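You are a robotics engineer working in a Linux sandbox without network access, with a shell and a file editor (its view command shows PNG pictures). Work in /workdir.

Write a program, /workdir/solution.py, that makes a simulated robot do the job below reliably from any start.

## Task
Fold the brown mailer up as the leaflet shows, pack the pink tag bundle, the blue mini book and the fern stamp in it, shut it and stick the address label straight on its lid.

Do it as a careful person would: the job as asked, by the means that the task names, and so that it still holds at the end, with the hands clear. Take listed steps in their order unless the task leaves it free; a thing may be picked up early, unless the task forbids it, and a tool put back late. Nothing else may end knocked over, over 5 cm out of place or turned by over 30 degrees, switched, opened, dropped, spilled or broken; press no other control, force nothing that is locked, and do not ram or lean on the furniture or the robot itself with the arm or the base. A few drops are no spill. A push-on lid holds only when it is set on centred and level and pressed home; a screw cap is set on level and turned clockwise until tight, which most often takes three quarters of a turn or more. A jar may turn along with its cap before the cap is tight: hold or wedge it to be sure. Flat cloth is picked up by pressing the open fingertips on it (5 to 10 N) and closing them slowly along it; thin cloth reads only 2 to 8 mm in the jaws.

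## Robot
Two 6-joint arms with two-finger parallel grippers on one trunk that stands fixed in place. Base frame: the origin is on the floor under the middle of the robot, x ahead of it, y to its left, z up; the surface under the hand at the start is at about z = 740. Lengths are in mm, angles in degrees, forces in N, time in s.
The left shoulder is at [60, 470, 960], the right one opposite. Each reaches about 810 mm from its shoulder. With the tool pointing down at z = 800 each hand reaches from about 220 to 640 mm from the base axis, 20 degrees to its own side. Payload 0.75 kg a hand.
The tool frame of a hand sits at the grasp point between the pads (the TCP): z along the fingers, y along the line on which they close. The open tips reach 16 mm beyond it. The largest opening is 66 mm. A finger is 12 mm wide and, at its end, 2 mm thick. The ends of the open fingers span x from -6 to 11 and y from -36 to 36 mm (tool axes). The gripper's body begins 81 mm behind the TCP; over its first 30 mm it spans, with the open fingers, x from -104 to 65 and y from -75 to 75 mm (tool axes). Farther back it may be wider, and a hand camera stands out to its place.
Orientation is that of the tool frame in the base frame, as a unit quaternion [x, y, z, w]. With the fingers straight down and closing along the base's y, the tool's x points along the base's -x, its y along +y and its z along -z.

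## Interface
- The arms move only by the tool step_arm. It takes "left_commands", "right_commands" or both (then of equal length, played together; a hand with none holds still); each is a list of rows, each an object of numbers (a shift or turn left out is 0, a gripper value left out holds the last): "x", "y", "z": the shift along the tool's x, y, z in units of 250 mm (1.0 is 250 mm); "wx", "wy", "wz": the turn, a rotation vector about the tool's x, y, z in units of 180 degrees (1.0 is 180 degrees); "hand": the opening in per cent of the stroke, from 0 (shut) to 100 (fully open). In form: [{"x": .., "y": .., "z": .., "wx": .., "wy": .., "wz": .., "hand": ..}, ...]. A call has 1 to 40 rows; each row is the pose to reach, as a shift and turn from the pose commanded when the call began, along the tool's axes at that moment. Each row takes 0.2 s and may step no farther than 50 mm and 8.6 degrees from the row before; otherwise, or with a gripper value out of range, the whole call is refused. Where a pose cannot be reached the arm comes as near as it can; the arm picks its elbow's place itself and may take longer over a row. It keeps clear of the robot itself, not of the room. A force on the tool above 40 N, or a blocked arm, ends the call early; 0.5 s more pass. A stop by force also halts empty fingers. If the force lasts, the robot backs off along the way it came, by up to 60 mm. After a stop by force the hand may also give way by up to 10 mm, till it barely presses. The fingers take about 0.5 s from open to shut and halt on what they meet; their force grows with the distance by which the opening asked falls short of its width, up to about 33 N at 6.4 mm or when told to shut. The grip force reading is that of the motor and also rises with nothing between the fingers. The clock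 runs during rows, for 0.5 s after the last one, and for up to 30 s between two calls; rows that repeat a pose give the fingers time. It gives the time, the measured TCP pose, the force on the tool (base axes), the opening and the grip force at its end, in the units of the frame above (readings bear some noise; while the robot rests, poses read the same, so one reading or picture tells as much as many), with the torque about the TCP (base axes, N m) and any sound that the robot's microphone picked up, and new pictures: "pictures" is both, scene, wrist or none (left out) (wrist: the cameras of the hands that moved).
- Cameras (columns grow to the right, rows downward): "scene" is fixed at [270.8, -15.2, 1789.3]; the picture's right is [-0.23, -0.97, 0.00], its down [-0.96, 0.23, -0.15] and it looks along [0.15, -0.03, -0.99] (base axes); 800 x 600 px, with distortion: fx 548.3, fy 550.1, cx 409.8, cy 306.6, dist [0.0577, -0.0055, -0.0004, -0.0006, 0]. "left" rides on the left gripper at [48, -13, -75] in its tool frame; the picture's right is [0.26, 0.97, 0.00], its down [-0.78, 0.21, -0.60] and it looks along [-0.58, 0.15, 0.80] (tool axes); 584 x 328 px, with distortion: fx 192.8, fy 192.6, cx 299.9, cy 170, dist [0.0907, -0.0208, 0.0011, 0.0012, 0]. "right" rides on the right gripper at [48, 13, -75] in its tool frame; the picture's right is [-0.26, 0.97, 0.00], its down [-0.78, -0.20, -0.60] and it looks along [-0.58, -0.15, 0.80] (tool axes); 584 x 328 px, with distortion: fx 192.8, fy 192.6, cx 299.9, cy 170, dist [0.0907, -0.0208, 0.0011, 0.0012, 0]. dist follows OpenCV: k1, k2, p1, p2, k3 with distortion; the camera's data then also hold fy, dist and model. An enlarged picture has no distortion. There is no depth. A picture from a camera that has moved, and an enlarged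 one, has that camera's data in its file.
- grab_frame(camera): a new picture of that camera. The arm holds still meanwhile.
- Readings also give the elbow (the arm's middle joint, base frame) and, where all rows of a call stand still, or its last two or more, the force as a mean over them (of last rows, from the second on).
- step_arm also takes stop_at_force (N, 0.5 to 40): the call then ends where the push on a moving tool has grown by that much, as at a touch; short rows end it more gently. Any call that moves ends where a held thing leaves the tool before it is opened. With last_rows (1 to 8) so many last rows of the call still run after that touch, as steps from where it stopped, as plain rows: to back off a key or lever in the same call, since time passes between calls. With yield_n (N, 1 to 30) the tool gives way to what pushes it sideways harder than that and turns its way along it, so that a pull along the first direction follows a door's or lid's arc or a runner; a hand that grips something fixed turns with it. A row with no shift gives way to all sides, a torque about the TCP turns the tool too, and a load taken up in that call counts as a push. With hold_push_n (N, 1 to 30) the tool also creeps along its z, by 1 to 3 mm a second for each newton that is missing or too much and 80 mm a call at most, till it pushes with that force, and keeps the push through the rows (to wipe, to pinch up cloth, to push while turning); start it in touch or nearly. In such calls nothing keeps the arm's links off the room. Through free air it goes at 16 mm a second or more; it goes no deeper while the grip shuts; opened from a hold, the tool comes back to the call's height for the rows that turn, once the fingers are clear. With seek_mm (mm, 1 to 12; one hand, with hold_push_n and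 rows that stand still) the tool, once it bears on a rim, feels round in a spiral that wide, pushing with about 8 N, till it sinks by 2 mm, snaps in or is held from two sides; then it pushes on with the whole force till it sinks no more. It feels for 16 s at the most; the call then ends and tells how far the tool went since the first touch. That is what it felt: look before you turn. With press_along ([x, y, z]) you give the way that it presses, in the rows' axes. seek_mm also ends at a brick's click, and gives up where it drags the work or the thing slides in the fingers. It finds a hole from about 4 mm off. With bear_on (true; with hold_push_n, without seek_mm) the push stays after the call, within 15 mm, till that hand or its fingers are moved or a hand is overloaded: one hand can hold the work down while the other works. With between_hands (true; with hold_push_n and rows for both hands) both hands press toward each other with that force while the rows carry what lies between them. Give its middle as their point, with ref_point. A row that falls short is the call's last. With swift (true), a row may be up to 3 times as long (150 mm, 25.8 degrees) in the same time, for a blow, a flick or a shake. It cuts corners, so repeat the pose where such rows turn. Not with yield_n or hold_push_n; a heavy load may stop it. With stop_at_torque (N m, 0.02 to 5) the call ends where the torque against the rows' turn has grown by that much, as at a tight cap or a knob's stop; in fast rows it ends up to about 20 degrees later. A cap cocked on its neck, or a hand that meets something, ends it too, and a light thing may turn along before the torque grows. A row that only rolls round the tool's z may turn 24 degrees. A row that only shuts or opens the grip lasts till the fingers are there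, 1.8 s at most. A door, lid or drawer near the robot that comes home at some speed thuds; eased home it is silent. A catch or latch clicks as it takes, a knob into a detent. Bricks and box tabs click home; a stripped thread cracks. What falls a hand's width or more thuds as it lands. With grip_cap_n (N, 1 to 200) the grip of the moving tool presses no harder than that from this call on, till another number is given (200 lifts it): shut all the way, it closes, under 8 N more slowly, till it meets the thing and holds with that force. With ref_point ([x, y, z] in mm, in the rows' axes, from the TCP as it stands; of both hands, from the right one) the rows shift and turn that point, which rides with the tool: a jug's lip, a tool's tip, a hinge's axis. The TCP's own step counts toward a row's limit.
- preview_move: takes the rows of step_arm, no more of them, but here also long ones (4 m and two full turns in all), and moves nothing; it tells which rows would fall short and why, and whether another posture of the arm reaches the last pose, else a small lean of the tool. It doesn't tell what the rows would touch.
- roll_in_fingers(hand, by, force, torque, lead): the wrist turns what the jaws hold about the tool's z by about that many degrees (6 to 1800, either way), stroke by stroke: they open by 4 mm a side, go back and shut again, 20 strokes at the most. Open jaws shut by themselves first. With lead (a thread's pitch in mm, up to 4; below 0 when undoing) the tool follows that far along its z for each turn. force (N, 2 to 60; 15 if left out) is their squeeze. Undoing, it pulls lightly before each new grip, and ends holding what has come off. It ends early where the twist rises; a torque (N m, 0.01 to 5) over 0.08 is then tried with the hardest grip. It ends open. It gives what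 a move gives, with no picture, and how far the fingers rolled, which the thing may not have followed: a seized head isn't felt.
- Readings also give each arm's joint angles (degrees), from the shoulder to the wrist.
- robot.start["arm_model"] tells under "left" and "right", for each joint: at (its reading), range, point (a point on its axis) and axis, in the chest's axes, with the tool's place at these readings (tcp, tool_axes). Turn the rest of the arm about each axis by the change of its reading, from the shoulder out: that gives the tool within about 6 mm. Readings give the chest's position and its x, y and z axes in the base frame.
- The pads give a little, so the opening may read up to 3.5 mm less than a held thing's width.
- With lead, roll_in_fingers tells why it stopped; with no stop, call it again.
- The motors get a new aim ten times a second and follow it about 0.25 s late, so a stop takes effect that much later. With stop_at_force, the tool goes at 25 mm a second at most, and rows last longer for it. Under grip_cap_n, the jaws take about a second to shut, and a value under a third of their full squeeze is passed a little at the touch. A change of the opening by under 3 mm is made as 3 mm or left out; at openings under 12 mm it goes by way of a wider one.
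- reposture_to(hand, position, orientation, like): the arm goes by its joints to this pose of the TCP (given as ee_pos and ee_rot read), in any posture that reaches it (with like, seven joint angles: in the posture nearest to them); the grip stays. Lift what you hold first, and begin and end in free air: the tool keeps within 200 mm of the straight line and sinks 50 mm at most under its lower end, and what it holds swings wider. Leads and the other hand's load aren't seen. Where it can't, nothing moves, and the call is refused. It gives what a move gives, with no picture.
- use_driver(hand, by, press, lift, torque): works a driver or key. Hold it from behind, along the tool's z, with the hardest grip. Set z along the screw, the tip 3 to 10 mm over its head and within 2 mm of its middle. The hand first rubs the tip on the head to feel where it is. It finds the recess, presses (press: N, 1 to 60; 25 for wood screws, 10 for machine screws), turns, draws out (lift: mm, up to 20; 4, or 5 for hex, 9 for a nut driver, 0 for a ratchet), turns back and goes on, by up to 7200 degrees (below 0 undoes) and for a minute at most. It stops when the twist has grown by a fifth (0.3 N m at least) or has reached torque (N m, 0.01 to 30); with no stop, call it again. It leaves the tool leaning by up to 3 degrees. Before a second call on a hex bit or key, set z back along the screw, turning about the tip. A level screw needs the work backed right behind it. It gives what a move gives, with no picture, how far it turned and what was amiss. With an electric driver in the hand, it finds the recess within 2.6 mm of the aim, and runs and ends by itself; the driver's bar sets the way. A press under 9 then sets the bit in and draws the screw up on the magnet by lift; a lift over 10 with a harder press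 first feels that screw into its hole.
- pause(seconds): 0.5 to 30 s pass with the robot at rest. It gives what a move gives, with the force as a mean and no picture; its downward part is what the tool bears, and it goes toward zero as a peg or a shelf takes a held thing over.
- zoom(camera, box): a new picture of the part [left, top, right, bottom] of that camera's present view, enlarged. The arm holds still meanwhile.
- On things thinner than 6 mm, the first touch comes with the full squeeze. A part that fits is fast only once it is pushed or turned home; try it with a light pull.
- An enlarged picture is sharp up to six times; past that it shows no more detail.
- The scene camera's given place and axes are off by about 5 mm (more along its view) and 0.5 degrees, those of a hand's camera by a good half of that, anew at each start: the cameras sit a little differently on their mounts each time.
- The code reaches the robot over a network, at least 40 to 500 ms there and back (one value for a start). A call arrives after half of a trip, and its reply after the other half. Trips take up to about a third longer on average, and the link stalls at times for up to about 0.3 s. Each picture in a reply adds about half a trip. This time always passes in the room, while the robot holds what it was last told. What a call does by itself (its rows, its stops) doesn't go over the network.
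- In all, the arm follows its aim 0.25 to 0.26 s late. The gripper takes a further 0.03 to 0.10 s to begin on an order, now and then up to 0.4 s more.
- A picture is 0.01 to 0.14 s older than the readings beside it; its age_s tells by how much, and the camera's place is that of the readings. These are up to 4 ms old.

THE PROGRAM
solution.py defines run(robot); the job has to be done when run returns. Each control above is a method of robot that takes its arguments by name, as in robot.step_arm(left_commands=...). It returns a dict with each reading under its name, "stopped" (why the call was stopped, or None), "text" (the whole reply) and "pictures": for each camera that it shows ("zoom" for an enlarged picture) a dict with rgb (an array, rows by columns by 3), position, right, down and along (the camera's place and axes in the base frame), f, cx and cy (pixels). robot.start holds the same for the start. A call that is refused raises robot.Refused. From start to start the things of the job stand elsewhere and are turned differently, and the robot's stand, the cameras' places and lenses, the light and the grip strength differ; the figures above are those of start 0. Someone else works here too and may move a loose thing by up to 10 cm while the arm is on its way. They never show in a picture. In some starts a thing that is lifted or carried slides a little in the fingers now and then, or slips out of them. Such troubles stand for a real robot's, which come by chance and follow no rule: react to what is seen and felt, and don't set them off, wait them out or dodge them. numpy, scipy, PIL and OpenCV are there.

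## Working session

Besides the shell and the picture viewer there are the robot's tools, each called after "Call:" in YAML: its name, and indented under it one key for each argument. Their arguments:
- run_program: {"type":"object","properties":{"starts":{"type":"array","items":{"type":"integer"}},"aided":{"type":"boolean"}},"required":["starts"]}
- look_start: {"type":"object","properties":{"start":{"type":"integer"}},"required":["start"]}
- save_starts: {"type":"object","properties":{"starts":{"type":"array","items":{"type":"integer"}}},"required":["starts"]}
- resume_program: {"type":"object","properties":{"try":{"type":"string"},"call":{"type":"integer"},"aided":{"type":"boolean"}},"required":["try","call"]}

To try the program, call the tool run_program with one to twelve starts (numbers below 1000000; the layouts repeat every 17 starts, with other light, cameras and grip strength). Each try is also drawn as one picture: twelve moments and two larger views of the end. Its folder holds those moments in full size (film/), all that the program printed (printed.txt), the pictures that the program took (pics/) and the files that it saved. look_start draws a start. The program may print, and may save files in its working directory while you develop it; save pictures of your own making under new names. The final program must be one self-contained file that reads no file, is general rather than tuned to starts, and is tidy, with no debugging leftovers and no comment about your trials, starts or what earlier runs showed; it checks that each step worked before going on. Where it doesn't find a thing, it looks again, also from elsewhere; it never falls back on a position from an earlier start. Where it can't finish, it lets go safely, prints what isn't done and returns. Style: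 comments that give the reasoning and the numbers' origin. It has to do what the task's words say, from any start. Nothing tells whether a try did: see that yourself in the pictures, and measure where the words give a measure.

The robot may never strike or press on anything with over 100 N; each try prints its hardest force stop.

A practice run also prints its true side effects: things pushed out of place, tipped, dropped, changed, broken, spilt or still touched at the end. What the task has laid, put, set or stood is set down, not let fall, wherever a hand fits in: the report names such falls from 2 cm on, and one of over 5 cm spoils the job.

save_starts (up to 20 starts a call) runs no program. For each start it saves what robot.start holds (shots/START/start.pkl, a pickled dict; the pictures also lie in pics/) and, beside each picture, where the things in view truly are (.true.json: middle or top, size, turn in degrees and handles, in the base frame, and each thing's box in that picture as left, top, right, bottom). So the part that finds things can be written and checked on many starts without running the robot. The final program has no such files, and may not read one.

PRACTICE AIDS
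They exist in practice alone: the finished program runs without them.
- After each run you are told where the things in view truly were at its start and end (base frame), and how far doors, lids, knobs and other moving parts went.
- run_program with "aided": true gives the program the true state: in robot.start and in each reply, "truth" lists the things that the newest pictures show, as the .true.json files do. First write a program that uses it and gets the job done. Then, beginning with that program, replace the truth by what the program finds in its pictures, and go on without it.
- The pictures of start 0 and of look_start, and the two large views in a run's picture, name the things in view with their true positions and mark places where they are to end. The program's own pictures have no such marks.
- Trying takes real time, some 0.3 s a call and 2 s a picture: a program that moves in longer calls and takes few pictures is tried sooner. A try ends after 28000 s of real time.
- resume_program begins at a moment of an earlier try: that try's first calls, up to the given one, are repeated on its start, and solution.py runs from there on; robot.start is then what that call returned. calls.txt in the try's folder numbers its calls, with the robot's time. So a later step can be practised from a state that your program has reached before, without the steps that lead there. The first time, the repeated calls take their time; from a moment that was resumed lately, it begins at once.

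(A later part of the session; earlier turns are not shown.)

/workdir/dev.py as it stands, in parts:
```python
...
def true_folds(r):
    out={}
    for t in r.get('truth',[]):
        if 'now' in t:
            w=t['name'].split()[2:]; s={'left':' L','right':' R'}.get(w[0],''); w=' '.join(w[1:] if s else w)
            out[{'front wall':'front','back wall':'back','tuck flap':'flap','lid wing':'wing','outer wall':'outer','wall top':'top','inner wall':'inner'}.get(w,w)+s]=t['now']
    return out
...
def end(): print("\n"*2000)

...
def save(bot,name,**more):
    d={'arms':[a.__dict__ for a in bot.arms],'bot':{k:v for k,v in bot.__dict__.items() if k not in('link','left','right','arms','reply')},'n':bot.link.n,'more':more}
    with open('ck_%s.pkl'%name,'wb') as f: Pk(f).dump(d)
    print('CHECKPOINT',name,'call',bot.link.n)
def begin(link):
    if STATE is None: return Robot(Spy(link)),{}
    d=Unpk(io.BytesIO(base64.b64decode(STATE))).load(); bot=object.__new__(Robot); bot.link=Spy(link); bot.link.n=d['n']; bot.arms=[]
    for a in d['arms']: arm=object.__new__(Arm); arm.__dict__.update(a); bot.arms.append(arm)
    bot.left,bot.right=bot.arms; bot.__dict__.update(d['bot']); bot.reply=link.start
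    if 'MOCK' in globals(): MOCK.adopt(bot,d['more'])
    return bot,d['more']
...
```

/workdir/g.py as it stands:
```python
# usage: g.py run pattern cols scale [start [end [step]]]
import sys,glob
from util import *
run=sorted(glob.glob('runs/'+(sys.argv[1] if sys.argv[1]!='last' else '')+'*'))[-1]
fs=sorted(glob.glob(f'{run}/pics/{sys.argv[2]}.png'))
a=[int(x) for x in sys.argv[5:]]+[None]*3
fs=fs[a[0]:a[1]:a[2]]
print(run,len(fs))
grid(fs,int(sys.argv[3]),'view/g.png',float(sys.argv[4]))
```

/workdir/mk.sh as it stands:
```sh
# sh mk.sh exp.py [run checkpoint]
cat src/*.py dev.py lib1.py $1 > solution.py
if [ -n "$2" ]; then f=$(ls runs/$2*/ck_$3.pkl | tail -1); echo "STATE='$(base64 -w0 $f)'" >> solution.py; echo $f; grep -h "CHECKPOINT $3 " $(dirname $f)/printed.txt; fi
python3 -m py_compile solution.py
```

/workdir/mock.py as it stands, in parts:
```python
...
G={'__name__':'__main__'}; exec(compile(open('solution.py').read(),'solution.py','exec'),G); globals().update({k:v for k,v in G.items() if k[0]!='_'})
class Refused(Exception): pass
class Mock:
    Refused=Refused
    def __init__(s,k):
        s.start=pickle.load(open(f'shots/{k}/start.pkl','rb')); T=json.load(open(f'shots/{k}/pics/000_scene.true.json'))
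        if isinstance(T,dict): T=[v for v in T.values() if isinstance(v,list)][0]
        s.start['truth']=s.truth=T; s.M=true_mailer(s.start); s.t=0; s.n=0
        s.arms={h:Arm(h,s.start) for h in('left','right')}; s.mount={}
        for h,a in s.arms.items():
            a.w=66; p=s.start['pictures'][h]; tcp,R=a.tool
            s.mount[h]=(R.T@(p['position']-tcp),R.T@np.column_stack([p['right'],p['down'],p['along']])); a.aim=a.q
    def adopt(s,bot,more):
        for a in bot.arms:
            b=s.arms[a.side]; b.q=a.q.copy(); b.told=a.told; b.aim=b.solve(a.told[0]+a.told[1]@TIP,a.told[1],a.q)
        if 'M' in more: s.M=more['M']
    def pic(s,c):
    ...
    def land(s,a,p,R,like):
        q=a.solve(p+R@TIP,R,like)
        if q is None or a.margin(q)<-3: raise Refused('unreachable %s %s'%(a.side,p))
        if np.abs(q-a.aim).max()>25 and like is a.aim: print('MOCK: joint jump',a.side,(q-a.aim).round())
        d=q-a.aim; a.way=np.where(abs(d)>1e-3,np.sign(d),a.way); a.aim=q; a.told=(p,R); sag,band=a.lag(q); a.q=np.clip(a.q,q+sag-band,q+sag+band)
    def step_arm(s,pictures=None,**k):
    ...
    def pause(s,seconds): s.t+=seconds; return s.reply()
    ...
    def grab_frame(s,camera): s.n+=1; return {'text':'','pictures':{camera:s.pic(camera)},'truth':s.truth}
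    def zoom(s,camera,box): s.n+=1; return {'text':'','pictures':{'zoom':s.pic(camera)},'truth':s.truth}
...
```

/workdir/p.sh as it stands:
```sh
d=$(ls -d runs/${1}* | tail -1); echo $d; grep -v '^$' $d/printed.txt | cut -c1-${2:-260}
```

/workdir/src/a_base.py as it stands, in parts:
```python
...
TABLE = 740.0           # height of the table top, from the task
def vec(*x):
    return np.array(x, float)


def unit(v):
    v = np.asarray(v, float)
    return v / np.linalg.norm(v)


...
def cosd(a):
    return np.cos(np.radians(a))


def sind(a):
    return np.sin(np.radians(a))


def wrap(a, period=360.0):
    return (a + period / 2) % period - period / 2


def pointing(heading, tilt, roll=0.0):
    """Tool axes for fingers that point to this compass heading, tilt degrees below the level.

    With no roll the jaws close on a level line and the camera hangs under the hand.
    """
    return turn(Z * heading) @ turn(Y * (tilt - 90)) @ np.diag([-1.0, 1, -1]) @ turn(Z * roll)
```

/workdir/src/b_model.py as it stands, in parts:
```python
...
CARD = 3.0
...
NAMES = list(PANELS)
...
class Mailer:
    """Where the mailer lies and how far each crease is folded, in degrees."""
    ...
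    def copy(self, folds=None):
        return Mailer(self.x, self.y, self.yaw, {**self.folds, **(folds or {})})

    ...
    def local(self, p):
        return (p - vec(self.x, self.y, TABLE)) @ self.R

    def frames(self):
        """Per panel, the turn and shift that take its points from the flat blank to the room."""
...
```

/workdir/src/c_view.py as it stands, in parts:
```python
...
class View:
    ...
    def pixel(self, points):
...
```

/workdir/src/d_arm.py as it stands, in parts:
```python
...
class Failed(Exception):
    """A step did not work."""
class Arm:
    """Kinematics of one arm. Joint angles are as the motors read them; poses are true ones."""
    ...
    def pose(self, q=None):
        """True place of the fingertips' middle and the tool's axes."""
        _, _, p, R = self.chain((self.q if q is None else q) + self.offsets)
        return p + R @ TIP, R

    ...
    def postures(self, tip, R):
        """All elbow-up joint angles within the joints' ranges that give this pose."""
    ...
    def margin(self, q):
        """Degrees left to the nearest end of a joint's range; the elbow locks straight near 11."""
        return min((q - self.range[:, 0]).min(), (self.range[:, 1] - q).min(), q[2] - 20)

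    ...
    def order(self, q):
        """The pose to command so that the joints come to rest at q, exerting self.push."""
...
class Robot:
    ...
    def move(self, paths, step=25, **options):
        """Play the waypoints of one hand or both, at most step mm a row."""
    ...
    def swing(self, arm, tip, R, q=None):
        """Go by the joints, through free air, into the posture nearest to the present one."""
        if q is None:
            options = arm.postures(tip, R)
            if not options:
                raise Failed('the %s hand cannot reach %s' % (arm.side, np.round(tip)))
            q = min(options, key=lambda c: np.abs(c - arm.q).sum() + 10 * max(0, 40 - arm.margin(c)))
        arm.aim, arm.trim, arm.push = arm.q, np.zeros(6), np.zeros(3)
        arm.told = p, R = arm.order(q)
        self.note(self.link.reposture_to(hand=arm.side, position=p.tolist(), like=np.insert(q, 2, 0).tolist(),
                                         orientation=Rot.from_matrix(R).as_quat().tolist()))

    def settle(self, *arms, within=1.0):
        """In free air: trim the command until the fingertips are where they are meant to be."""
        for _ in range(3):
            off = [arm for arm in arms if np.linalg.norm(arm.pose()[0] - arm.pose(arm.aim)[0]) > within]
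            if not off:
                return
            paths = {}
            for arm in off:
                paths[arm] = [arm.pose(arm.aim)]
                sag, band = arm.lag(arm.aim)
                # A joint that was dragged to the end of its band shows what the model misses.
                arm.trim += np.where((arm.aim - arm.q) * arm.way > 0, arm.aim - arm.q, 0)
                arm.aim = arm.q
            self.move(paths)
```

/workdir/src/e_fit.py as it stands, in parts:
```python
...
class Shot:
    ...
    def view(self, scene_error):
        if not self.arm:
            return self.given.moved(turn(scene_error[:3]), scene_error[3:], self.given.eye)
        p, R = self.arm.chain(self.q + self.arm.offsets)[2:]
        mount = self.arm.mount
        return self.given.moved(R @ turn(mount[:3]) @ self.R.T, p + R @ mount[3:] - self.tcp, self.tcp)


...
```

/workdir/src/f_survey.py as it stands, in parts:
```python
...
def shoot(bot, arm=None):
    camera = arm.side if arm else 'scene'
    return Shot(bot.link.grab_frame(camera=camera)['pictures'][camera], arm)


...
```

```bash
cd /workdir
python3 - <<'E'
import re
s=open('src/d_arm.py').read()
s=s.replace("""        arm.aim = arm.q
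        arm.told = p, R = arm.order(q)""","""        arm.aim, arm.trim, arm.push = arm.q, np.zeros(6), np.zeros(3)
        arm.told = p, R = arm.order(q)""")
open('src/d_arm.py','w').write(s)
E
cat > lib1.py <<'E'

NONE=np.zeros(3)
def jaw(point,R,opening=100):
    return point+R[:,1]*np.sign(R[2,1])*opening*0.33
def natural(arm,p,tilt=62):
    d=p-arm.points[1]; return pointing(np.degrees(np.arctan2(d[1],d[0])),tilt)
class Bench:
    def __init__(s,bot,M,OFF): s.bot,s.M,s.OFF=bot,M,OFF; bot.M=M
    def at(s,arm,u,v,w): return s.M.at(u,arm.sign*v,w)
    def along(s,arm,u,v,w): return s.M.R@vec(u,arm.sign*v,w)
    def aim(s,arm,heading,tilt,roll=0): return s.M.R@pointing(arm.sign*heading,tilt,arm.sign*roll)
    def side(s,arm): return s.at(arm,-10,250,190)
    def enter(s,arm,R,opening):
        s.bot.swing(arm,s.side(arm),R); s.bot.move({arm:[(s.side(arm),R,opening)]})
    def leave(s,arm,*via):
        s.bot.move({arm:[(arm.pose()[0],None,None,NONE)]+[(p,) for p in via]+[(s.side(arm),)]})
    def look(s,tag='look'):
        if 'MOCK' in globals(): return
        m=rep(s.bot,tag,s.M); s.M=Mailer(m['centre'][0]+s.OFF[0],m['centre'][1]+s.OFF[1],wrap(m['yaw']+90)+s.OFF[2],s.M.folds)
    def rep(s,tag,arm=None,cam='scene'): rep(s.bot,tag,s.M,arm,cam)
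    def press(s,spots,force):
        bot=s.bot
        for arm,(p,R) in spots.items(): s.enter(arm,R,0)
        low={arm:p+6*abs(R[2,0])*Z for arm,(p,R) in spots.items()}
        bot.move({arm:[(p+100*Z,),(p+8*Z,)] for arm,p in low.items()}); bot.settle(*spots)
        bot.move({arm:[(p-Z,),(None,None,None,-force*Z)] for arm,p in low.items()},step=4)
    def hold(s,arm,u,v,R=None,force=14):
        p=s.at(arm,u,v,CARD); s.press({arm:(p,natural(arm,p) if R is None else R)},force)
    def unhold(s,arm): s.leave(arm,arm.pose()[0]+100*Z)
    def drag(s,goal):
        bot=s.bot
        for _ in range(4):
            M=s.M
            if max(abs(M.x-goal.x),abs(M.y-goal.y),3*abs(M.yaw-goal.yaw))<6: return
            pts={a:s.at(a,98,116,CARD) for a in bot.arms}
            s.press({a:(p,natural(a,p)) for a,p in pts.items()},4)
            loc={a:M.local(a.pose()[0]) for a in bot.arms}; h={a:a.pose(a.aim)[0][2]-TABLE for a in bot.arms}
            mid=lambda t:Mailer(M.x+t*(goal.x-M.x),M.y+t*(goal.y-M.y),M.yaw+t*(goal.yaw-M.yaw))
            tgt={a:goal.at(*loc[a][:2],h[a]) for a in bot.arms}
            f={a:2.0*unit(tgt[a]-M.at(*loc[a][:2],h[a]))-4*Z for a in bot.arms}
            bot.move({a:[(mid(t).at(*loc[a][:2],h[a]),None,None,f[a]) for t in (.02,.25,.5,.75,1)]+[()] for a in bot.arms},step=6)
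            for k in range(4):
                err={a:(tgt[a]-a.pose()[0])*vec(1,1,0) for a in bot.arms}; print('  drag err',*err.values())
                if max(map(np.linalg.norm,err.values()))<3: break
                bot.move({a:[(a.pose(a.aim)[0]+err[a],),()] for a in bot.arms},step=4)
            bot.move({a:[(a.pose()[0],None,None,NONE),(a.pose()[0]+100*Z,),(s.side(a),)] for a in bot.arms})
            s.M=goal.copy(M.folds); s.look()
    def hook(s,arm,edge,d,rad,R,top,push=6):
        bot=s.bot; e=edge; J=lambda p:jaw(p,R); err=lambda:arm.pose()[0]-arm.pose(arm.aim)[0]
        for attempt in range(3):
            bot.move({arm:[(J(e-8*d+70*Z),R,100),(J(e-8*d+8*Z),)]}); bot.settle(arm)
            bot.move({arm:[(J(e-7*d),None,None,-2*Z)]},step=3); e0=err()
            bot.move({arm:[(J(e+.5*d),None,None,push*d-2*Z),()]},step=1.5); e1=err()
            bot.move({arm:[(None,None,None,push*d+f*Z) for f in (-1,0,1,2)]+[()]},step=1); e2=err()
            c=e+rad*d; out=lambda a:-d*cosd(a)+Z*sind(a)
            ok=e2@d<12
            if ok:
                bot.move({arm:[(J(c+.5*Z+(rad-.8)*out(a)),None,None,-push*out(a)) for a in range(3,top+1,3)]})
                ok=-err()@out(top)<12
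            print('  hook',e0@s.M.R,e1@s.M.R,e2@s.M.R,err()@s.M.R); s.rep('hooked')
            bot.move({arm:[(arm.pose()[0],None,None,NONE),(J(e-10*d+(rad*sind(top)+5)*Z),)]},step=12)
            if ok: return
            s.look()
        raise Failed('hook')
    def front(s,arm,other):
        bot=s.bot
        s.hold(other,10,30,s.aim(other,-90,58))
        R=s.aim(arm,0,84,-90); s.enter(arm,R,100); d=s.along(arm,1,0,0)
        s.hook(arm,s.at(arm,-134,45,0),d,72.5,R,45)
        s.rep('off')
        # edge on the finger's face, then the tip on the wall
        def P(a,r,off=0): return s.at(arm,-61.5-r*cosd(a)-off*sind(a),45,1.5+r*sind(a)-off*cosd(a))
        def Fo(a,r): return (1.5*(0.45*a+7)/r)*s.along(arm,sind(a),0,cosd(a))
        up=-R[:,2]
        bot.move({arm:[(jaw(P(18,80)-14*up,R),),(jaw(P(18,72)-14*up,R),None,None,d)]},step=8)
        bot.move({arm:[(jaw(P(a,72)-(14+(a-18)/8)*up,R),None,None,Fo(a,72)+d*max(0,1-a/90)) for a in range(24,85,6)]},step=10); s.rep('84',arm)
        s.unhold(other); s.hold(other,42,50,s.aim(other,-90,58)) if 0 else s.hold(other,42,50,s.aim(other,-90,58))
        bot.move({arm:[(jaw(P(a,55,2.5),R),None,None,Fo(a,55)) for a in list(range(95,141,9))+[144]]},step=10); s.rep('144',arm)
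        bot.settle(arm); bot.link.pause(seconds=12); s.rep('dwell',arm)
        bot.move({arm:[(jaw(P(a,55,2.5),R),None,None,NONE) for a in range(135,69,-13)]},step=10)
        s.leave(arm,jaw(P(70,55,2.5),R)+70*Z); s.rep('front up')
        s.M.folds['front']=86
E
cat > e12.py <<'E'
def run(link):
    bot,S=begin(link); L,Rr=bot.left,bot.right
    try:
        b=Bench(bot,S['M'],S['OFF'])
        b.drag(Mailer(378,-15,0)); save(bot,'A',M=b.M,OFF=b.OFF)
        b.front(L,Rr); b.look(); save(bot,'front',M=b.M,OFF=b.OFF)
        # ear test
        R=b.aim(L,-90,70); b.enter(L,R,0)
        def E(a,off): return b.at(L,-61.5+42*sind(a)-off*cosd(a)-1.5,89.7+42*cosd(a)+off*sind(a),22)
        def push(a0,a1):
            sg=np.sign(a1-a0); o=9*sg
            bot.move({L:[(E(a0-25*sg,o)+75*Z,),(E(a0-25*sg,o),)]}); bot.move({L:[(E(a,o),) for a in np.linspace(a0-20*sg,a1,12)]},step=8); b.rep(('push',a1),L)
            bot.move({L:[(E(a,o),) for a in np.linspace(a1,a0-25*sg,6)]+[(E(a0-25*sg,o)+75*Z,)]},step=15); b.rep('off')
        push(0,70); push(40,0); push(30,-25); push(20,-60); push(-20,30)
        b.leave(L); b.unhold(Rr); b.look()
    except Exception as e: print('FAILED',traceback.format_exc()[-700:])
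    end()
E
sed -i 's/dev.py \$1/dev.py lib1.py $1/' mk.sh
sed -i 's/        s.unhold(other); s.hold(other,42,50,s.aim(other,-90,58)) if 0 else s.hold(other,42,50,s.aim(other,-90,58))//; s/s.hold(other,10,30,s.aim(other,-90,58))/s.hold(other,38,45,s.aim(other,-90,55))/' lib1.py
sh mk.sh e12.py 017 survey; python3 mock.py 16 | cut -c1-200
```

```text
runs/017_start16/ck_survey.pkl
CHECKPOINT survey call 59
  drag err [-3.4 -8.8  0. ] [-2.   6.7  0. ]
  drag err [-0.2 -0.2  0. ] [-0.2  0.2  0. ]
CHECKPOINT A call 68
  hook [-1.8  1.2 -2.4] [30.9 13.5  0.5] [32.  12.1  1.6] [32.  12.1  1.6]
79 hooked   @332,-29,741 y3 t0
  hook [-0.9  1.6 -2.4] [30.9 13.5  0.5] [32.  12.1  1.6] [32.  12.1  1.6]
85 hooked   @332,-29,741 y3 t0
  hook [-0.9  1.6 -2.4] [30.9 13.5  0.5] [32.  12.1  1.6] [32.  12.1  1.6]
91 hooked   @332,-29,741 y3 t0
FAILED Traceback (most recent call last):
  File "solution.py", line 784, in run
    b.front(L,Rr); b.look(); save(bot,'front',M=b.M,OFF=b.OFF)
    ~~~~~~~^^^^^^
  File "solution.py", line 765, in front
    s.hook(arm,s.at(arm,-134,45,0),d,72.5,R,45)
    ~~~~~~^^^^^^^^^^^^^^^^^^^^^^^^^^^^^^^^^^^^^
  File "solution.py", line 760, in hook
    raise Failed('hook')
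Failed: hook

start 16 t 62 calls 33
```

```bash
cd /workdir; python3 - <<'E'
s=open('mock.py').read()
s=s.replace("class Refused(Exception): pass","""class Refused(Exception): pass
G['STIFFNESS']*=1e6
def hand_pts(w):
    P=[]
    for z in (-81,-111): P+=[(x,y,z) for x in(-22,22) for y in(-75,-37,0,37,75)]+[(x,y,z) for x in(-104,-60,65) for y in(-28,28)]
    P+=[(x,y,-200) for x in(-35,35) for y in(-35,35)]
    for sg in(1,-1): P+=[(x,sg*(w/2+y),z) for x,y,z in((-17,25,-46),(36,25,-46),(-10,14,-15),(22,14,-15))]
    return np.array(P,float)
WARN={}
def warn(k,v,n):
    if k not in WARN or n>WARN[k]+3: print('MOCK call',n,k,v)
    WARN[k]=n""")
s=s.replace("""        d=q-a.aim; a.way""","""        P=p+hand_pts(a.w)@R.T; n=s.n+s.n0+1
        if abs(q[4])<14: warn(a.side+' singular',q.round(),n)
        if a.margin(q)<4: warn(a.side+' limit',q.round(),n)
        m=(P[:,0]<190)&(P[:,2]<840)
        if m.any(): warn(a.side+' platform',P[m][0].round(),n)
        if P[:-16,2].min()<762: warn(a.side+' low',P[P[:,2].argmin()].round(),n)
        a.P=P
        for o in s.arms.values():
            if o is not a and hasattr(o,'P') and np.linalg.norm(P[:,None]-o.P,axis=2).min()<30: warn('hands near',np.linalg.norm(P[:,None]-o.P,axis=2).min().round(),n)
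        d=q-a.aim; a.way""")
s=s.replace("s.t=0; s.n=0","s.t=0; s.n=0; s.n0=0").replace("        if 'M' in more: s.M=more['M']","        s.n0=bot.link.n\n        if 'M' in more: s.M=more['M']")
open('mock.py','w').write(s)
E
python3 mock.py 16 | grep -v '@332' | cut -c1-200
```

```text
MOCK call 64 left singular [ 46.  35. 103.   2.  12.   1.]
MOCK call 64 right singular [ 42.  33. 107.  -1.  12.   4.]
  drag err [ 0.1 -0.1  0. ] [0.1 0.1 0. ]
CHECKPOINT A call 67
  hook [-0.9 -0.3 -0.1] [ 0.2  0.2 -0.1] [ 0.2  0.2 -0.1] [-0.1  0.2 -0.1]
MOCK call 83 hands near 28.0
MOCK call 89 hands near 11.0
CHECKPOINT front call 91
start 16 t 122 calls 61
```

```bash
cd /workdir; sed -i 's/s.hold(other,38,45,s.aim(other,-90,55))/s.hold(other,38,60,s.aim(other,-90,55,-90))/' lib1.py; sh mk.sh e12.py 017 survey; python3 mock.py 16 | grep -v '@332' | cut -c1-200
```

```text
runs/017_start16/ck_survey.pkl
CHECKPOINT survey call 59
MOCK call 64 left singular [ 46.  35. 103.   2.  12.   1.]
MOCK call 64 right singular [ 42.  33. 107.  -1.  12.   4.]
  drag err [ 0.1 -0.1  0. ] [0.1 0.1 0. ]
CHECKPOINT A call 67
  hook [-0.9 -0.3 -0.1] [ 0.2  0.2 -0.1] [ 0.2  0.2 -0.1] [-0.1  0.2 -0.1]
CHECKPOINT front call 91
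start 16 t 122 calls 61
```

Call:
resume_program:
  try: "017_start16"
  call: 59
  aided: true

```text
start 16: the program ran to its end; ended at 151 s after 55 calls; force stops 0; side effects: parcel is still touched; picture: runs/019_start16/film.png
truly, at the start (base frame, mm): brown mailer middle [332.0, -29.0, 741.0], turned -87.0 degrees; pink tag bundle middle [447.0, 401.0, 748.0], turned -108.0 degrees; brown mailer inside top [336.0, -29.0, 743.0], turned -87.0 degrees; blue mini book middle [540.0, 340.0, 748.0], turned 75.0 degrees; fern stamp middle [297.0, 290.0, 748.0], turned -36.0 degrees; address label middle [380.0, -379.0, 815.0], turned -65.0 degrees; brown mailer back wall middle [430.0, -23.0, 741.0], turned to -0.0 degrees (shut 90.0, open 0.0); brown mailer front wall middle [234.0, -35.0, 741.0], turned to 0.0 degrees (shut 90.0, open 0.0); brown mailer right outer wall middle [339.0, -159.0, 741.0], turned to 0.0 degrees (shut 90.0, open 0.0); brown mailer right back ear middle [435.0, -141.0, 741.0], turned to 0.0 degrees (shut 90.0, open 0.0); brown mailer right front ear middle [242.0, -152.0, 741.0], turned to -0.0 degrees (shut 90.0, open 0.0); brown mailer left outer wall middle [324.0, 101.0, 741.0], turned to 0.0 degrees (shut 90.0, open 0.0); brown mailer right wall top middle [342.0, -199.0, 741.0], turned to 0.0 degrees (shut 90.0, open 0.0); brown mailer left back ear middle [421.0, 94.0, 741.0], turned to 0.0 degrees (shut 90.0, open 0.0); brown mailer left front ear middle [228.0, 83.0, 741.0], turned to -0.0 degrees (shut 90.0, open 0.0); brown mailer lid middle [526.0, -18.0, 741.0], turned to -0.0 degrees (shut 90.0, open 0.0)
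truly, at the end (base frame, mm): brown mailer middle [394.0, -22.0, 741.0], turned -94.0 degrees; pink tag bundle middle [447.0, 401.0, 748.0], turned -108.0 degrees; brown mailer inside top [398.0, -22.0, 743.0], turned -94.0 degrees; blue mini book middle [540.0, 340.0, 748.0], turned 75.0 degrees; fern stamp middle [297.0, 290.0, 748.0], turned -36.0 degrees; address label middle [380.0, -379.0, 815.0], turned -65.0 degrees; brown mailer right outer wall middle [384.0, -151.0, 742.0], turned to 0.0 degrees (shut 90.0, open 0.0); brown mailer right back ear middle [482.0, -146.0, 742.0], turned to 0.0 degrees (shut 90.0, open 0.0); brown mailer front wall middle [296.0, -15.0, 742.0], turned to 1.0 degrees (shut 90.0, open 0.0); brown mailer back wall middle [492.0, -29.0, 741.0], turned to 0.0 degrees (shut 90.0, open 0.0); brown mailer right wall top middle [381.0, -191.0, 742.0], turned to -0.0 degrees (shut 90.0, open 0.0); brown mailer left front ear middle [306.0, 103.0, 742.0], turned to 0.0 degrees (shut 90.0, open 0.0); brown mailer right front ear middle [289.0, -132.0, 742.0], turned to 0.0 degrees (shut 90.0, open 0.0); brown mailer right inner wall middle [379.0, -230.0, 742.0], turned to -0.0 degrees (shut 90.0, open 0.0); brown mailer right lid wing middle [580.0, -145.0, 742.0], turned to 0.0 degrees (shut 90.0, open 0.0); brown mailer lid middle [588.0, -35.0, 742.0], turned to 0.0 degrees (shut 90.0, open 0.0)
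truly, parts that move: brown mailer back wall turns from 90 (shut) to 0 (open) degrees: -0 at the start, -0 to -0 on the way, 0 at the end; brown mailer front wall turns from 90 (shut) to 0 (open) degrees: 0 at the start, 0 to 1 on the way, 1 at the end; brown mailer right outer wall turns from 90 (shut) to 0 (open) degrees: 0 at the start, 0 to 0 on the way, 0 at the end; brown mailer right back ear turns from 90 (shut) to 0 (open) degrees: 0 at the start, 0 to 0 on the way, 0 at the end; brown mailer right front ear turns from 90 (shut) to 0 (open) degrees: -0 at the start, -0 to -0 on the way, 0 at the end; brown mailer left outer wall turns from 90 (shut) to 0 (open) degrees: 0 at the start, 0 to 0 on the way, -0 at the end; brown mailer right wall top turns from 90 (shut) to 0 (open) degrees: 0 at the start, 0 to 0 on the way, -0 at the end; brown mailer left back ear turns from 90 (shut) to 0 (open) degrees: 0 at the start, 0 to 0 on the way, 0 at the end
.  1.9 1.3] [16.7  7.6  0.5] [16.7  7.6  0.5]
112 hooked   @394,-22,741 y-4 t0
114 look   @394,-22,741 y-4 t0
FAILED Traceback (most recent call last):
  File "solution.py", line 784, in run
    b.front(L,Rr); b.look(); save(bot,'front',M=b.M,OFF=b.OFF)
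    ~~~~~~~^^^^^^
  File "solution.py", line 765, in front
    s.hook(arm,s.at(arm,-134,45,0),d,72.5,R,45)
    ~~~~~~^^^^^^^^^^^^^^^^^^^^^^^^^^^^^^^^^^^^^
  File "solution.py", line 760, in hook
    raise Failed('hook')
<run_path>.Failed: hook
```

```bash
cd /workdir; sh p.sh last 2>/dev/null || sh p.sh 019; sh p.sh 019 | head -30; ls runs/019*/film
```

```text
runs/019_start16
  drag err [-1.9 -2.4  0. ] [-2.   0.6  0. ]
  drag err [-2.2 -2.6  0. ] [-2.2  2.1 -0. ]
  drag err [-2.  -2.4  0. ] [-1.8  2.9  0. ]
  drag err [-1.9 -2.3  0. ] [-1.7  3.   0. ]
75 look   @380,-21,742 y1 t0
CHECKPOINT A call 75
  hook [-0.9  2.3  0.1] [0.7 1.8 1.2] [5.6 3.3 1.3] [24.  12.2 -2.2]
93 hooked   @393,-22,741 y-4 t0
95 look   @393,-22,741 y-4 t0
  hook [-1.6 -0.4  0.4] [16.1 10.1  0.8] [16.8 10.4  0.9] [16.8 10.4  0.9]
103 hooked   @393,-22,741 y-4 t0
105 look   @393,-22,741 y-4 t0
  hook [-1.8 -3.1  0.4] [7.  1.9 1.3] [16.7  7.6  0.5] [16.7  7.6  0.5]
112 hooked   @394,-22,741 y-4 t0
114 look   @394,-22,741 y-4 t0
FAILED Traceback (most recent call last):
  File "solution.py", line 784, in run
    b.front(L,Rr); b.look(); save(bot,'front',M=b.M,OFF=b.OFF)
    ~~~~~~~^^^^^^
  File "solution.py", line 765, in front
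    s.hook(arm,s.at(arm,-134,45,0),d,72.5,R,45)
    ~~~~~~^^^^^^^^^^^^^^^^^^^^^^^^^^^^^^^^^^^^^
  File "solution.py", line 760, in hook
    raise Failed('hook')
<run_path>.Failed: hook
00_69s.png
01_81s.png
02_88s.png
03_97s.png
04_110s.png
05_116s.png
06_126s.png
07_128s.png
08_138s.png
09_148s.png
10_148s.png
11_151s.png
```

```bash
cd /workdir; cat >> dev.py <<'E'
def peek(bot,arm,p,half=36):
    px=shoot(bot,arm).view(None).pixel(p); x,y=int(np.clip(px[0],half*1.5,583-half*1.5)),int(np.clip(px[1],half,327-half))
    return bot.link.zoom(camera=arm.side,box=[x-int(half*1.5),y-half,x+int(half*1.5),y+half])
E
cat > e13.py <<'E'
def run(link):
    bot,S=begin(link); L,Rr=bot.left,bot.right
    try:
        b=Bench(bot,S['M'],S['OFF']); arm=L
        R=b.aim(arm,0,82,-90); b.enter(arm,R,100)
        err=lambda a=L:(a.pose()[0]-a.pose(a.aim)[0])@b.M.R
        n=0
        for mode,push,down in (('slide',5,2),('fence',5,5),('slide',5,4),('fence',3,5),('slide',4,3),('fence',4,4)):
            R=b.aim(arm,0,82,-90); d=b.along(arm,1,0,0); e=b.at(arm,-134,28,0); rad=72.5; J=lambda p:jaw(p,R)
            tipf=lambda:arm.pose()[0]-(J(e)-e)
            pk=(lambda:peek(bot,L,tipf())) if n<2 else (lambda:None); n+=1
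            b.hold(Rr,38,22,b.aim(Rr,-90,55,-90),force=14 if mode=='slide' else 7); h=Rr.pose(Rr.aim)[0]
            gap=7 if mode=='slide' else 5
            bot.move({arm:[(J(e-gap*d+70*Z),R,100),(J(e-gap*d+8*Z),)]}); bot.settle(arm)
            bot.move({arm:[(J(e-gap*d),None,None,-down*Z),()]},step=3); e0=err(); pk()
            if mode=='slide':
                bot.move({arm:[(J(e+.5*d),None,None,push*d-down*Z),()],Rr:[(None,None,None,-push*.6*d-14*Z)]},step=1.5)
            else:
                bot.move({Rr:[(None,None,None,-3*d-7*Z),(h-(gap+1)*d,),(None,None,None,-(2+push)*d-9*Z),(),(None,None,None,-push*d-14*Z),()],arm:[(),(),(None,None,None,push*d-down*Z)]},step=1.5); e=e-(gap+.5)*d
            e1=err(); pk()
            bot.move({arm:[(None,None,None,push*d+f*Z) for f in (-1,0,1)]+[()]},step=1); e2=err()
            c=e+rad*d; out=lambda a:-d*cosd(a)+Z*sind(a)
            bot.move({arm:[(J(c+.5*Z+(rad-.8)*out(a)),None,None,-push*out(a)) for a in range(2,11,2)]}); pk()
            print(mode,push,down,e0,e1,e2,err(),'R',err(Rr),true_folds(bot.link.grab_frame(camera='left')).get('front'))
            bot.move({arm:[(arm.pose()[0],None,None,NONE),(J(e-10*d+20*Z),),(J(e-10*d+70*Z),)],Rr:[(Rr.pose()[0],None,None,-10*Z)]},step=12)
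            b.unhold(Rr); b.look()
    except Exception as e: print('FAILED',traceback.format_exc()[-500:])
    end()
E
sed -i 's/def end(): print("\\n"\*2000)/def end(): print("\\n"*4000)/' dev.py
sh mk.sh e13.py 019 A; python3 mock.py 16 | grep -v '@332' | cut -c1-200 | tail
```

```text
runs/019_start16/ck_A.pkl
CHECKPOINT A call 75
MOCK call 112 left platform [190.  10. 839.]
MOCK call 119 left platform [181.  20. 839.]
slide 5 4 [-0.  0. -0.] [ 0.2  0.2 -0.1] [ 0.2  0.2 -0.1] [-0.1  0.2 -0.1] R [-0.1 -0.1 -0.1] 0.0
MOCK call 131 left platform [184.  20. 840.]
fence 3 5 [-0.  0. -0.] [-0.  0. -0.] [-0.  0. -0.] [-0.1  0.2 -0.1] R [-0. -0. -0.] 0.0
MOCK call 143 left platform [181.  20. 839.]
slide 4 3 [-0.  0. -0.] [ 0.2  0.2 -0.1] [ 0.2  0.2 -0.1] [-0.1  0.2 -0.1] R [-0.1 -0.1 -0.1] 0.0
MOCK call 155 left platform [184.  20. 840.]
fence 4 4 [-0.  0. -0.] [-0.  0. -0.] [-0.  0. -0.] [-0.1  0.2 -0.1] R [-0. -0. -0.] 0.0
start 16 t 153 calls 86
```

Call:
resume_program:
  try: "019_start16"
  call: 75
  aided: true

```text
start 16: the program ran to its end; ended at 273 s after 126 calls; force stops 0; side effects: none; picture: runs/020_start16/film.png
truly, at the start (base frame, mm): brown mailer middle [332.0, -29.0, 741.0], turned -87.0 degrees; pink tag bundle middle [447.0, 401.0, 748.0], turned -108.0 degrees; brown mailer inside top [336.0, -29.0, 743.0], turned -87.0 degrees; blue mini book middle [540.0, 340.0, 748.0], turned 75.0 degrees; fern stamp middle [297.0, 290.0, 748.0], turned -36.0 degrees; address label middle [380.0, -379.0, 815.0], turned -65.0 degrees; brown mailer back wall middle [430.0, -23.0, 741.0], turned to -0.0 degrees (shut 90.0, open 0.0); brown mailer front wall middle [234.0, -35.0, 741.0], turned to 0.0 degrees (shut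 90.0, open 0.0); brown mailer right outer wall middle [339.0, -159.0, 741.0], turned to 0.0 degrees (shut 90.0, open 0.0); brown mailer right back ear middle [435.0, -141.0, 741.0], turned to 0.0 degrees (shut 90.0, open 0.0); brown mailer right front ear middle [242.0, -152.0, 741.0], turned to -0.0 degrees (shut 90.0, open 0.0); brown mailer left outer wall middle [324.0, 101.0, 741.0], turned to 0.0 degrees (shut 90.0, open 0.0); brown mailer right wall top middle [342.0, -199.0, 741.0], turned to 0.0 degrees (shut 90.0, open 0.0); brown mailer left back ear middle [421.0, 94.0, 741.0], turned to 0.0 degrees (shut 90.0, open 0.0); brown mailer left front ear middle [228.0, 83.0, 741.0], turned to -0.0 degrees (shut 90.0, open 0.0); brown mailer lid middle [526.0, -18.0, 741.0], turned to -0.0 degrees (shut 90.0, open 0.0)
truly, at the end (base frame, mm): brown mailer middle [372.0, -18.0, 742.0], turned -94.0 degrees; pink tag bundle middle [447.0, 401.0, 748.0], turned -108.0 degrees; brown mailer inside top [376.0, -18.0, 743.0], turned -94.0 degrees; blue mini book middle [540.0, 340.0, 748.0], turned 75.0 degrees; fern stamp middle [297.0, 290.0, 748.0], turned -36.0 degrees; address label middle [380.0, -379.0, 815.0], turned -65.0 degrees; brown mailer front wall middle [275.0, -11.0, 742.0], turned to 1.0 degrees (shut 90.0, open 0.0); brown mailer left front ear middle [284.0, 107.0, 742.0], turned to 0.0 degrees (shut 90.0, open 0.0); brown mailer right front ear middle [268.0, -128.0, 742.0], turned to 0.0 degrees (shut 90.0, open 0.0); brown mailer left outer wall middle [381.0, 112.0, 742.0], turned to 0.0 degrees (shut 90.0, open 0.0); label feeder middle [414.0, -363.0, 777.0], turned -65.0 degrees; brown mailer left wall top middle [384.0, 152.0, 742.0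], turned to 0.0 degrees (shut 90.0, open 0.0); brown mailer right inner wall middle [358.0, -226.0, 742.0], turned to -0.0 degrees (shut 90.0, open 0.0); brown mailer right outer wall middle [363.0, -147.0, 742.0], turned to 0.0 degrees (shut 90.0, open 0.0); brown mailer right wall top middle [360.0, -187.0, 742.0], turned to 0.0 degrees (shut 90.0, open 0.0); brown mailer back wall middle [470.0, -24.0, 742.0], turned to -0.0 degrees (shut 90.0, open 0.0)
truly, parts that move: brown mailer back wall turns from 90 (shut) to 0 (open) degrees: -0 at the start, -0 to -0 on the way, -0 at the end; brown mailer front wall turns from 90 (shut) to 0 (open) degrees: 0 at the start, 0 to 8.9 on the way, 1 at the end; brown mailer right outer wall turns from 90 (shut) to 0 (open) degrees: 0 at the start, 0 to 0 on the way, 0 at the end; brown mailer right back ear turns from 90 (shut) to 0 (open) degrees: 0 at the start, 0 to 0 on the way, 0 at the end; brown mailer right front ear turns from 90 (shut) to 0 (open) degrees: -0 at the start, -0 to -0 on the way, 0 at the end; brown mailer left outer wall turns from 90 (shut) to 0 (open) degrees: 0 at the start, 0 to 0 on the way, 0 at the end; brown mailer right wall top turns from 90 (shut) to 0 (open) degrees: 0 at the start, 0 to 0 on the way, 0 at the end; brown mailer left back ear turns from 90 (shut) to 0 (open) degrees: 0 at the start, 0 to 0 on the way, 0 at the end
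```

```bash
cd /workdir; sh p.sh 020; python3 g.py 020 '*zoom' 3 0.8
```

```text
runs/020_start16
NOTE 89 left hand out of reach, approached as far as the arm can: row 3 (row 3: the arm would meet the robot's body; short by 4.0 mm and 0.0 degrees)
slide 5 2 [-0.7  0.7  0.2] [1.1 2.1 0.3] [1.4 2.3 0.8] [ 0.9  2.6 -1.2] R [1.3 1.6 0.6] 8.9
102 look   @381,-19,741 y0 t0
fence 5 5 [ 0.7 -1.2  0.5] [ 1.3 -1.1  0.7] [ 0.9 -1.5  0.9] [ 5.9  4.2 -4.3] R [-6.8  0.3  0.6] 6.3
126 look   @381,-19,742 y-2 t0
slide 5 4 [-1.1  2.9  0.1] [1.5 2.3 0.8] [1.7 2.1 0.8] [ 1.9  2.1 -3. ] R [ 1.7 -0.9  0. ] 8.4
145 look   @384,-19,742 y-3 t0
fence 3 5 [-1.6  2.7  0.5] [-1.3  2.6  0.7] [-0.8  2.8  0.7] [-1.7  2.6 -4.2] R [-5.7 -1.   0.1] 7.5
163 look   @377,-19,741 y-3 t0
NOTE 175 left hand out of reach, approached as far as the arm can: row 2 (row 2: the arm would meet the robot's body; short by 6.0 mm and 0.0 degrees)
slide 4 3 [-1.8 -0.   4.8] [22.1  7.8  9. ] [24.4  7.5  9.8] [23.7  4.  13.1] R [ 0.3  2.1 -0.1] 0.1
182 look   @378,-17,741 y-4 t0
fence 4 4 [0.5 1.1 0.2] [0.4 0.4 0.4] [0.9 0.8 0.6] [-0.1  0.7 -4.5] R [-9.5  0.3 -0.1] 6.1
201 look   @372,-18,742 y-4 t0
runs/020_start16 6
```

View /workdir/view/g.png

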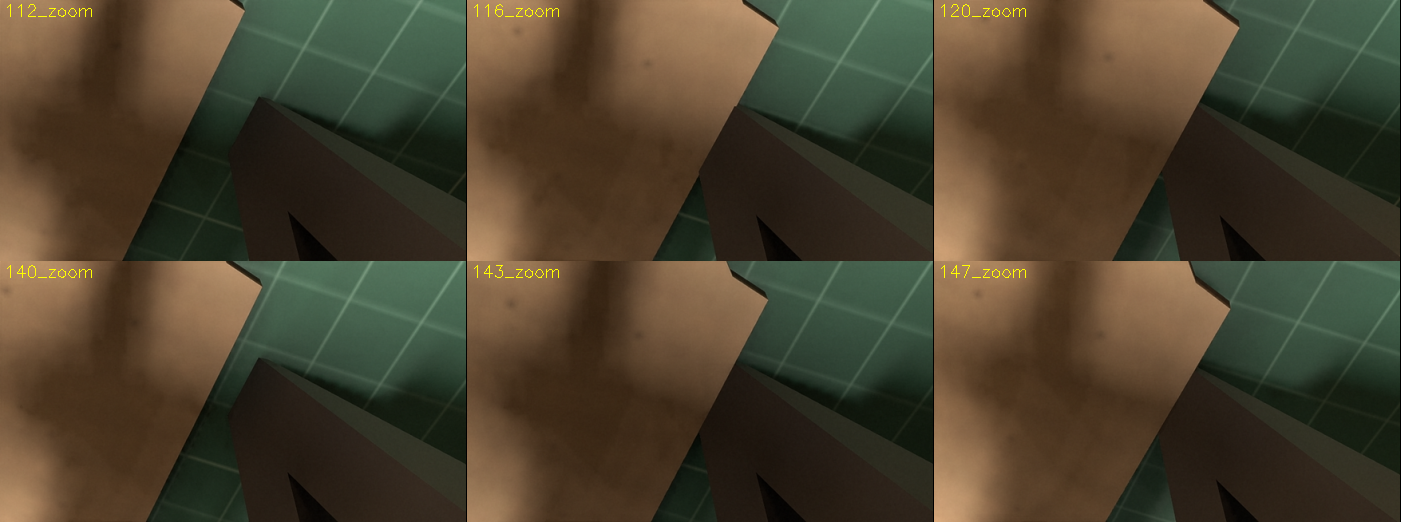

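```bash
cd /workdir
python3 - <<'E'
s=open('lib1.py').read()
i=s.index("    def hook(s,")
s=s[:i]+'''    def hook(s,arm,edge,d,rad,orient,top,spot,hold_orient,push=4.5):
        bot=s.bot; other=bot.arms[arm.sign>0]; err=lambda a=arm:a.pose()[0]-a.pose(a.aim)[0]; d0=d
        for attempt in range(3):
            R=s.aim(arm,*orient); d=s.along(arm,*d0,0); e=s.at(arm,*edge,0)-5*d; J=lambda p:jaw(p,R)
            s.hold(other,*spot,hold_orient and s.aim(other,*hold_orient),force=7); h=other.pose(other.aim)[0]
            s.enter(arm,R,100)
            bot.move({arm:[(J(e+90*Z),),(J(e+8*Z),)]}); bot.settle(arm)
            bot.move({arm:[(J(e),None,None,-5*Z),()]},step=3); e0=err()
            bot.move({other:[(None,None,None,-3*d-7*Z),(h-6*d,),(None,None,None,-(2+push)*d-9*Z),(),(None,None,None,-push*d-14*Z),()],arm:[(),(),(None,None,None,push*d-5*Z)]},step=1.5); e1=err()
            c=e+rad*d; out=lambda a:-d*cosd(a)+Z*sind(a)
            bot.move({arm:[(None,None,None,push*d+f*Z) for f in (-2,0,1)]+[()]+[(J(c+.5*Z+(rad-.8)*out(a)),None,None,-push*out(a)) for a in range(3,top+1,3)]+[()],
                      other:[()]*4+[(None,None,None,-push*cosd(a)*d-14*Z) for a in range(3,top+1,3)]})
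            ok=-err()@out(top)<12
            print('  hook',e0@s.M.R,e1@s.M.R,err()@s.M.R,err(other)@s.M.R); s.rep('hooked')
            bot.move({arm:[(arm.pose()[0],None,None,NONE),(J(e-10*d+(rad*sind(top)+5)*Z),),(J(e-10*d+100*Z),)],other:[(other.pose()[0],None,None,-10*Z)]},step=12)
            s.leave(arm); s.unhold(other); s.look()
            if ok: return
        raise Failed('hook')
    def front(s,arm,other):
        bot=s.bot
        s.hook(arm,(-134,28),(1,0),72.5,(0,83,-90),48,(38,22),(-90,55,-90))
        s.hold(other,40,60,s.aim(other,-90,55,-90))
        R=s.aim(arm,0,80,-90); d=s.along(arm,1,0,0)
        def P(a,r,off=0): return s.at(arm,-61.5-r*cosd(a)-off*sind(a),45,1.5+r*sind(a)-off*cosd(a))
        def Fo(a,r): return (1.5*(0.45*a+7)/r)*s.along(arm,sind(a),0,cosd(a))
        up=-R[:,2]
        bot.move({arm:[(jaw(P(19,80)+70*Z,R),R),(jaw(P(19,80)-12*up,R),)]})
        bot.move({arm:[(jaw(P(19,72)-12*up,R),None,None,d)]+[(jaw(P(a,72)-(12+(a-18)/8)*up,R),None,None,Fo(a,72)+d*max(0,1-a/90)) for a in range(24,85,6)]},step=6); s.rep('84',arm)
        bot.move({arm:[(jaw(P(a,55,2.5),R),None,None,Fo(a,55)) for a in list(range(95,141,9))+[144]]},step=10); s.rep('144',arm)
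        bot.settle(arm); bot.link.pause(seconds=12); s.rep('dwell',arm)
        bot.move({arm:[(jaw(P(a,55,2.5),R),None,None,NONE) for a in range(135,69,-13)]},step=10)
        s.leave(arm,jaw(P(70,55,2.5),R)+70*Z); s.unhold(other); s.M.folds['front']=86; s.look('front up')
    def back(s,arm,other,lid=-40):
        bot=s.bot; n='wing '+'RL'[arm.sign>0]
        s.hook(arm,(200,145.2),(0,-1),63.5,(-90,68,-90),30,(200,20),None)
        s.hold(other,-15,45,s.aim(other,-90,66))
        R=s.aim(arm,-90,42,-90); s.enter(arm,R,100); J=lambda u,v,w:jaw(s.at(arm,u,v,w),R)
        bot.move({arm:[(J(200,160,70),),(J(200,155,8),)]}); bot.settle(arm)
        bot.move({arm:[(J(200,150,3.5),),(J(200,120,3.5),)]},step=5); s.rep('under',arm)
        def grip(wall,lid,wing,opening=0,r=38):
            Rs,ts=s.M.copy({'back':wall,'lid':lid,n:wing}).frames(); i=NAMES.index(n)
            R=Rs[i]@pointing(-90*arm.sign,0,-90*arm.sign)
            return Rs[i]@vec(200,arm.sign*(81.7+r),1.5+0.33*opening-1.5*(opening>0))+ts[i],R,opening
        bot.move({arm:[grip(0,0,38,100),grip(8,4,36,100),grip(16,8,30,100)]},step=8); s.rep('lifted',arm)
        bot.move({arm:[grip(16,8,30,o) for o in (80,60,40,25,12,0,0,0,0)]}); s.rep('gripped %.1f'%arm.width,arm)
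        bot.move({arm:[grip(a,8-(a-16)/4,30-(a-16)*0.6) for a in range(20,77,8)]},step=12); s.rep('76',arm)
        s.unhold(other); s.hold(other,-25,205,s.aim(other,-60,70))
        def push(a): return (1.5*(0.45*a+7)/73)*s.along(arm,-sind(a),0,cosd(a))-1.5*Z
        bot.move({arm:[(*grip(a,-7+(lid+7)*(a-76)/70,-6),push(a)) for a in range(83,147,7)]},step=12); s.rep('146',arm)
        bot.settle(arm); bot.link.pause(seconds=12); s.rep('dwell',arm)
        bot.move({arm:[(*grip(a,lid*(a-66)/80,0),NONE) for a in range(136,85,-10)]},step=12); s.rep('86',arm)
        p,R,_=grip(86,lid/4,0); bot.move({arm:[(p,R,100),(),(),(p-60*R[:,2],)]}); s.leave(arm); s.unhold(other)
        s.M.folds['back']=86; s.look('back up')
'''
open('lib1.py','w').write(s)
E
cat > e14.py <<'E'
def run(link):
    bot,S=begin(link); L,Rr=bot.left,bot.right
    try:
        b=Bench(bot,S['M'],S['OFF'])
        b.drag(Mailer(395,-15,0))
        b.front(L,Rr); save(bot,'front',M=b.M,OFF=b.OFF)
        b.drag(Mailer(300,-15,0)); save(bot,'B',M=b.M,OFF=b.OFF)
        b.back(L,Rr); save(bot,'back',M=b.M,OFF=b.OFF)
    except Exception as e: print('FAILED',traceback.format_exc()[-500:])
    end()
E
sh mk.sh e14.py 019 A; python3 mock.py 16 | grep -v '@332' | cut -c1-200 | tail -20
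```

```text
runs/019_start16/ck_A.pkl
CHECKPOINT A call 75
  drag err [ 0.1 -0.1  0. ] [0.1 0.1 0. ]
  hook [-0.  0. -0.] [-0.  0. -0.] [-0.1  0.2 -0.1] [-0. -0. -0.]
CHECKPOINT front call 111
MOCK call 118 left singular [44. 37. 98. -5. 14. 10.]
MOCK call 118 right singular [ 40.  35. 102.  -6.  14.  11.]
  drag err [ 0. -0. -0.] [ 0.  0. -0.]
CHECKPOINT B call 119
  hook [-0.1  0.1 -0.1] [-0.1  0.1 -0.1] [-0.1  0.1 -0.1] [-0.1 -0.1 -0.1]
MOCK call 152 right singular [ 46.  11. 141.  27.  11. -36.]
MOCK call 153 right platform [ 184. -225.  838.]
FAILED e "solution.py", line 795, in back
    bot.move({arm:[(*grip(a,-7+(lid+7)*(a-76)/70,-6),push(a)) for a in range(83,147,7)]},step=12); s.rep('146',arm)
    ~~~~~~~~^^^^^^^^^^^^^^^^^^^^^^^^^^^^^^^^^^^^^^^^^^^^^^^^^^^^^^^^^^^^^^^^^^^^^^^^^^^^^^^^^^^^^
  File "solution.py", line 412, in move
    rows = self.plan(paths, step)
  File "solution.py", line 405, in plan
    raise Failed('the %s hand cannot reach %s' % (arm.side, np.round(goal[arm][0])))
Failed: the left hand cannot reach [296. 104. 854.]

start 16 t 189 calls 78
```

```bash
cd /workdir; sed -i 's/s.hold(other,-25,205,s.aim(other,-60,70))/s.hold(other,-25,205,s.aim(other,-90,72,-90))/' lib1.py; cat > k.py <<'E'
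exec(open('t5.py').read().split("if __name__")[0])
np.set_printoptions(precision=0,suppress=True,linewidth=200)
st=pickle.load(open('shots/16/start.pkl','rb')); L,Rr=Arm('left',st),Arm('right',st)
E
python3 - <<'E'
exec(open('k.py').read())
print(L.range.T)
M=Mailer(300,-15,0)
for wall,lid,wing in ((0,0,40),(16,8,30),(50,0,10),(76,-7,-6),(110,-23,-6),(146,-40,-6)):
    Rs,ts=M.copy({'back':wall,'lid':lid,'wing L':wing}).frames(); i=NAMES.index('wing L')
    for roll in(-90,90):
        R=Rs[i]@pointing(-90,0,roll); p=Rs[i]@vec(200,120,1.5)+ts[i]
        print(wall,roll,p,*L.postures(p,R))
E
```

```text
[[-175. -104.    2. -175. -105. -175.]
 [ 175.   70.  178.  175.  126.  175.]]
0 -90 [500.  96. 766.] [ 25.  50.  83.  70.  48. -25.] [  25.   50.   83. -110.  -48.  155.]
0 90 [500.  96. 766.] [ 26.  49.  84.  71.  47. 154.] [  26.   49.   84. -109.  -47.  -26.]
16 -90 [484. 100. 806.] [ 26.  42. 102. 104.  46. -76.] [ 26.  42. 102. -76. -46. 104.]
16 90 [484. 100. 806.] [ 26.  41. 102. -75. -46. -77.] [ 26.  41. 102. 105.  46. 103.]
50 -90 [445. 104. 852.] [  23.   42.  109.  115.   70. -115.] [ 23.  42. 109. -65. -70.  65.]
50 90 [445. 104. 852.] [ 23.  43. 110. 115.  70.  65.] [  23.   43.  110.  -65.  -70. -115.]
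76 -90 [406. 105. 872.] [  22.   45.  106.  106.   84. -132.] [ 22.  45. 106. -74. -84.  48.]
76 90 [406. 105. 872.] [ 22.  46. 106. 106.  84.  48.] [  22.   46.  107.  -74.  -84. -132.]
110 -90 [344. 105. 875.] [  26.   39.  120.  109.   83. -157.] [ 26.  39. 120. -71. -83.  23.]
110 90 [344. 105. 875.] [ 26.  40. 120. 109.  83.  22.] [  26.   40.  120.  -71.  -83. -158.]
146 -90 [287. 105. 846.] [ 31.  40. 130. 115.  84. 173.] [ 31.  40. 130. -65. -84.  -7.]
146 90 [287. 105. 846.] [ 31.  41. 129. 115.  84.  -7.] [ 31.  41. 129. -65. -84. 172.]
```

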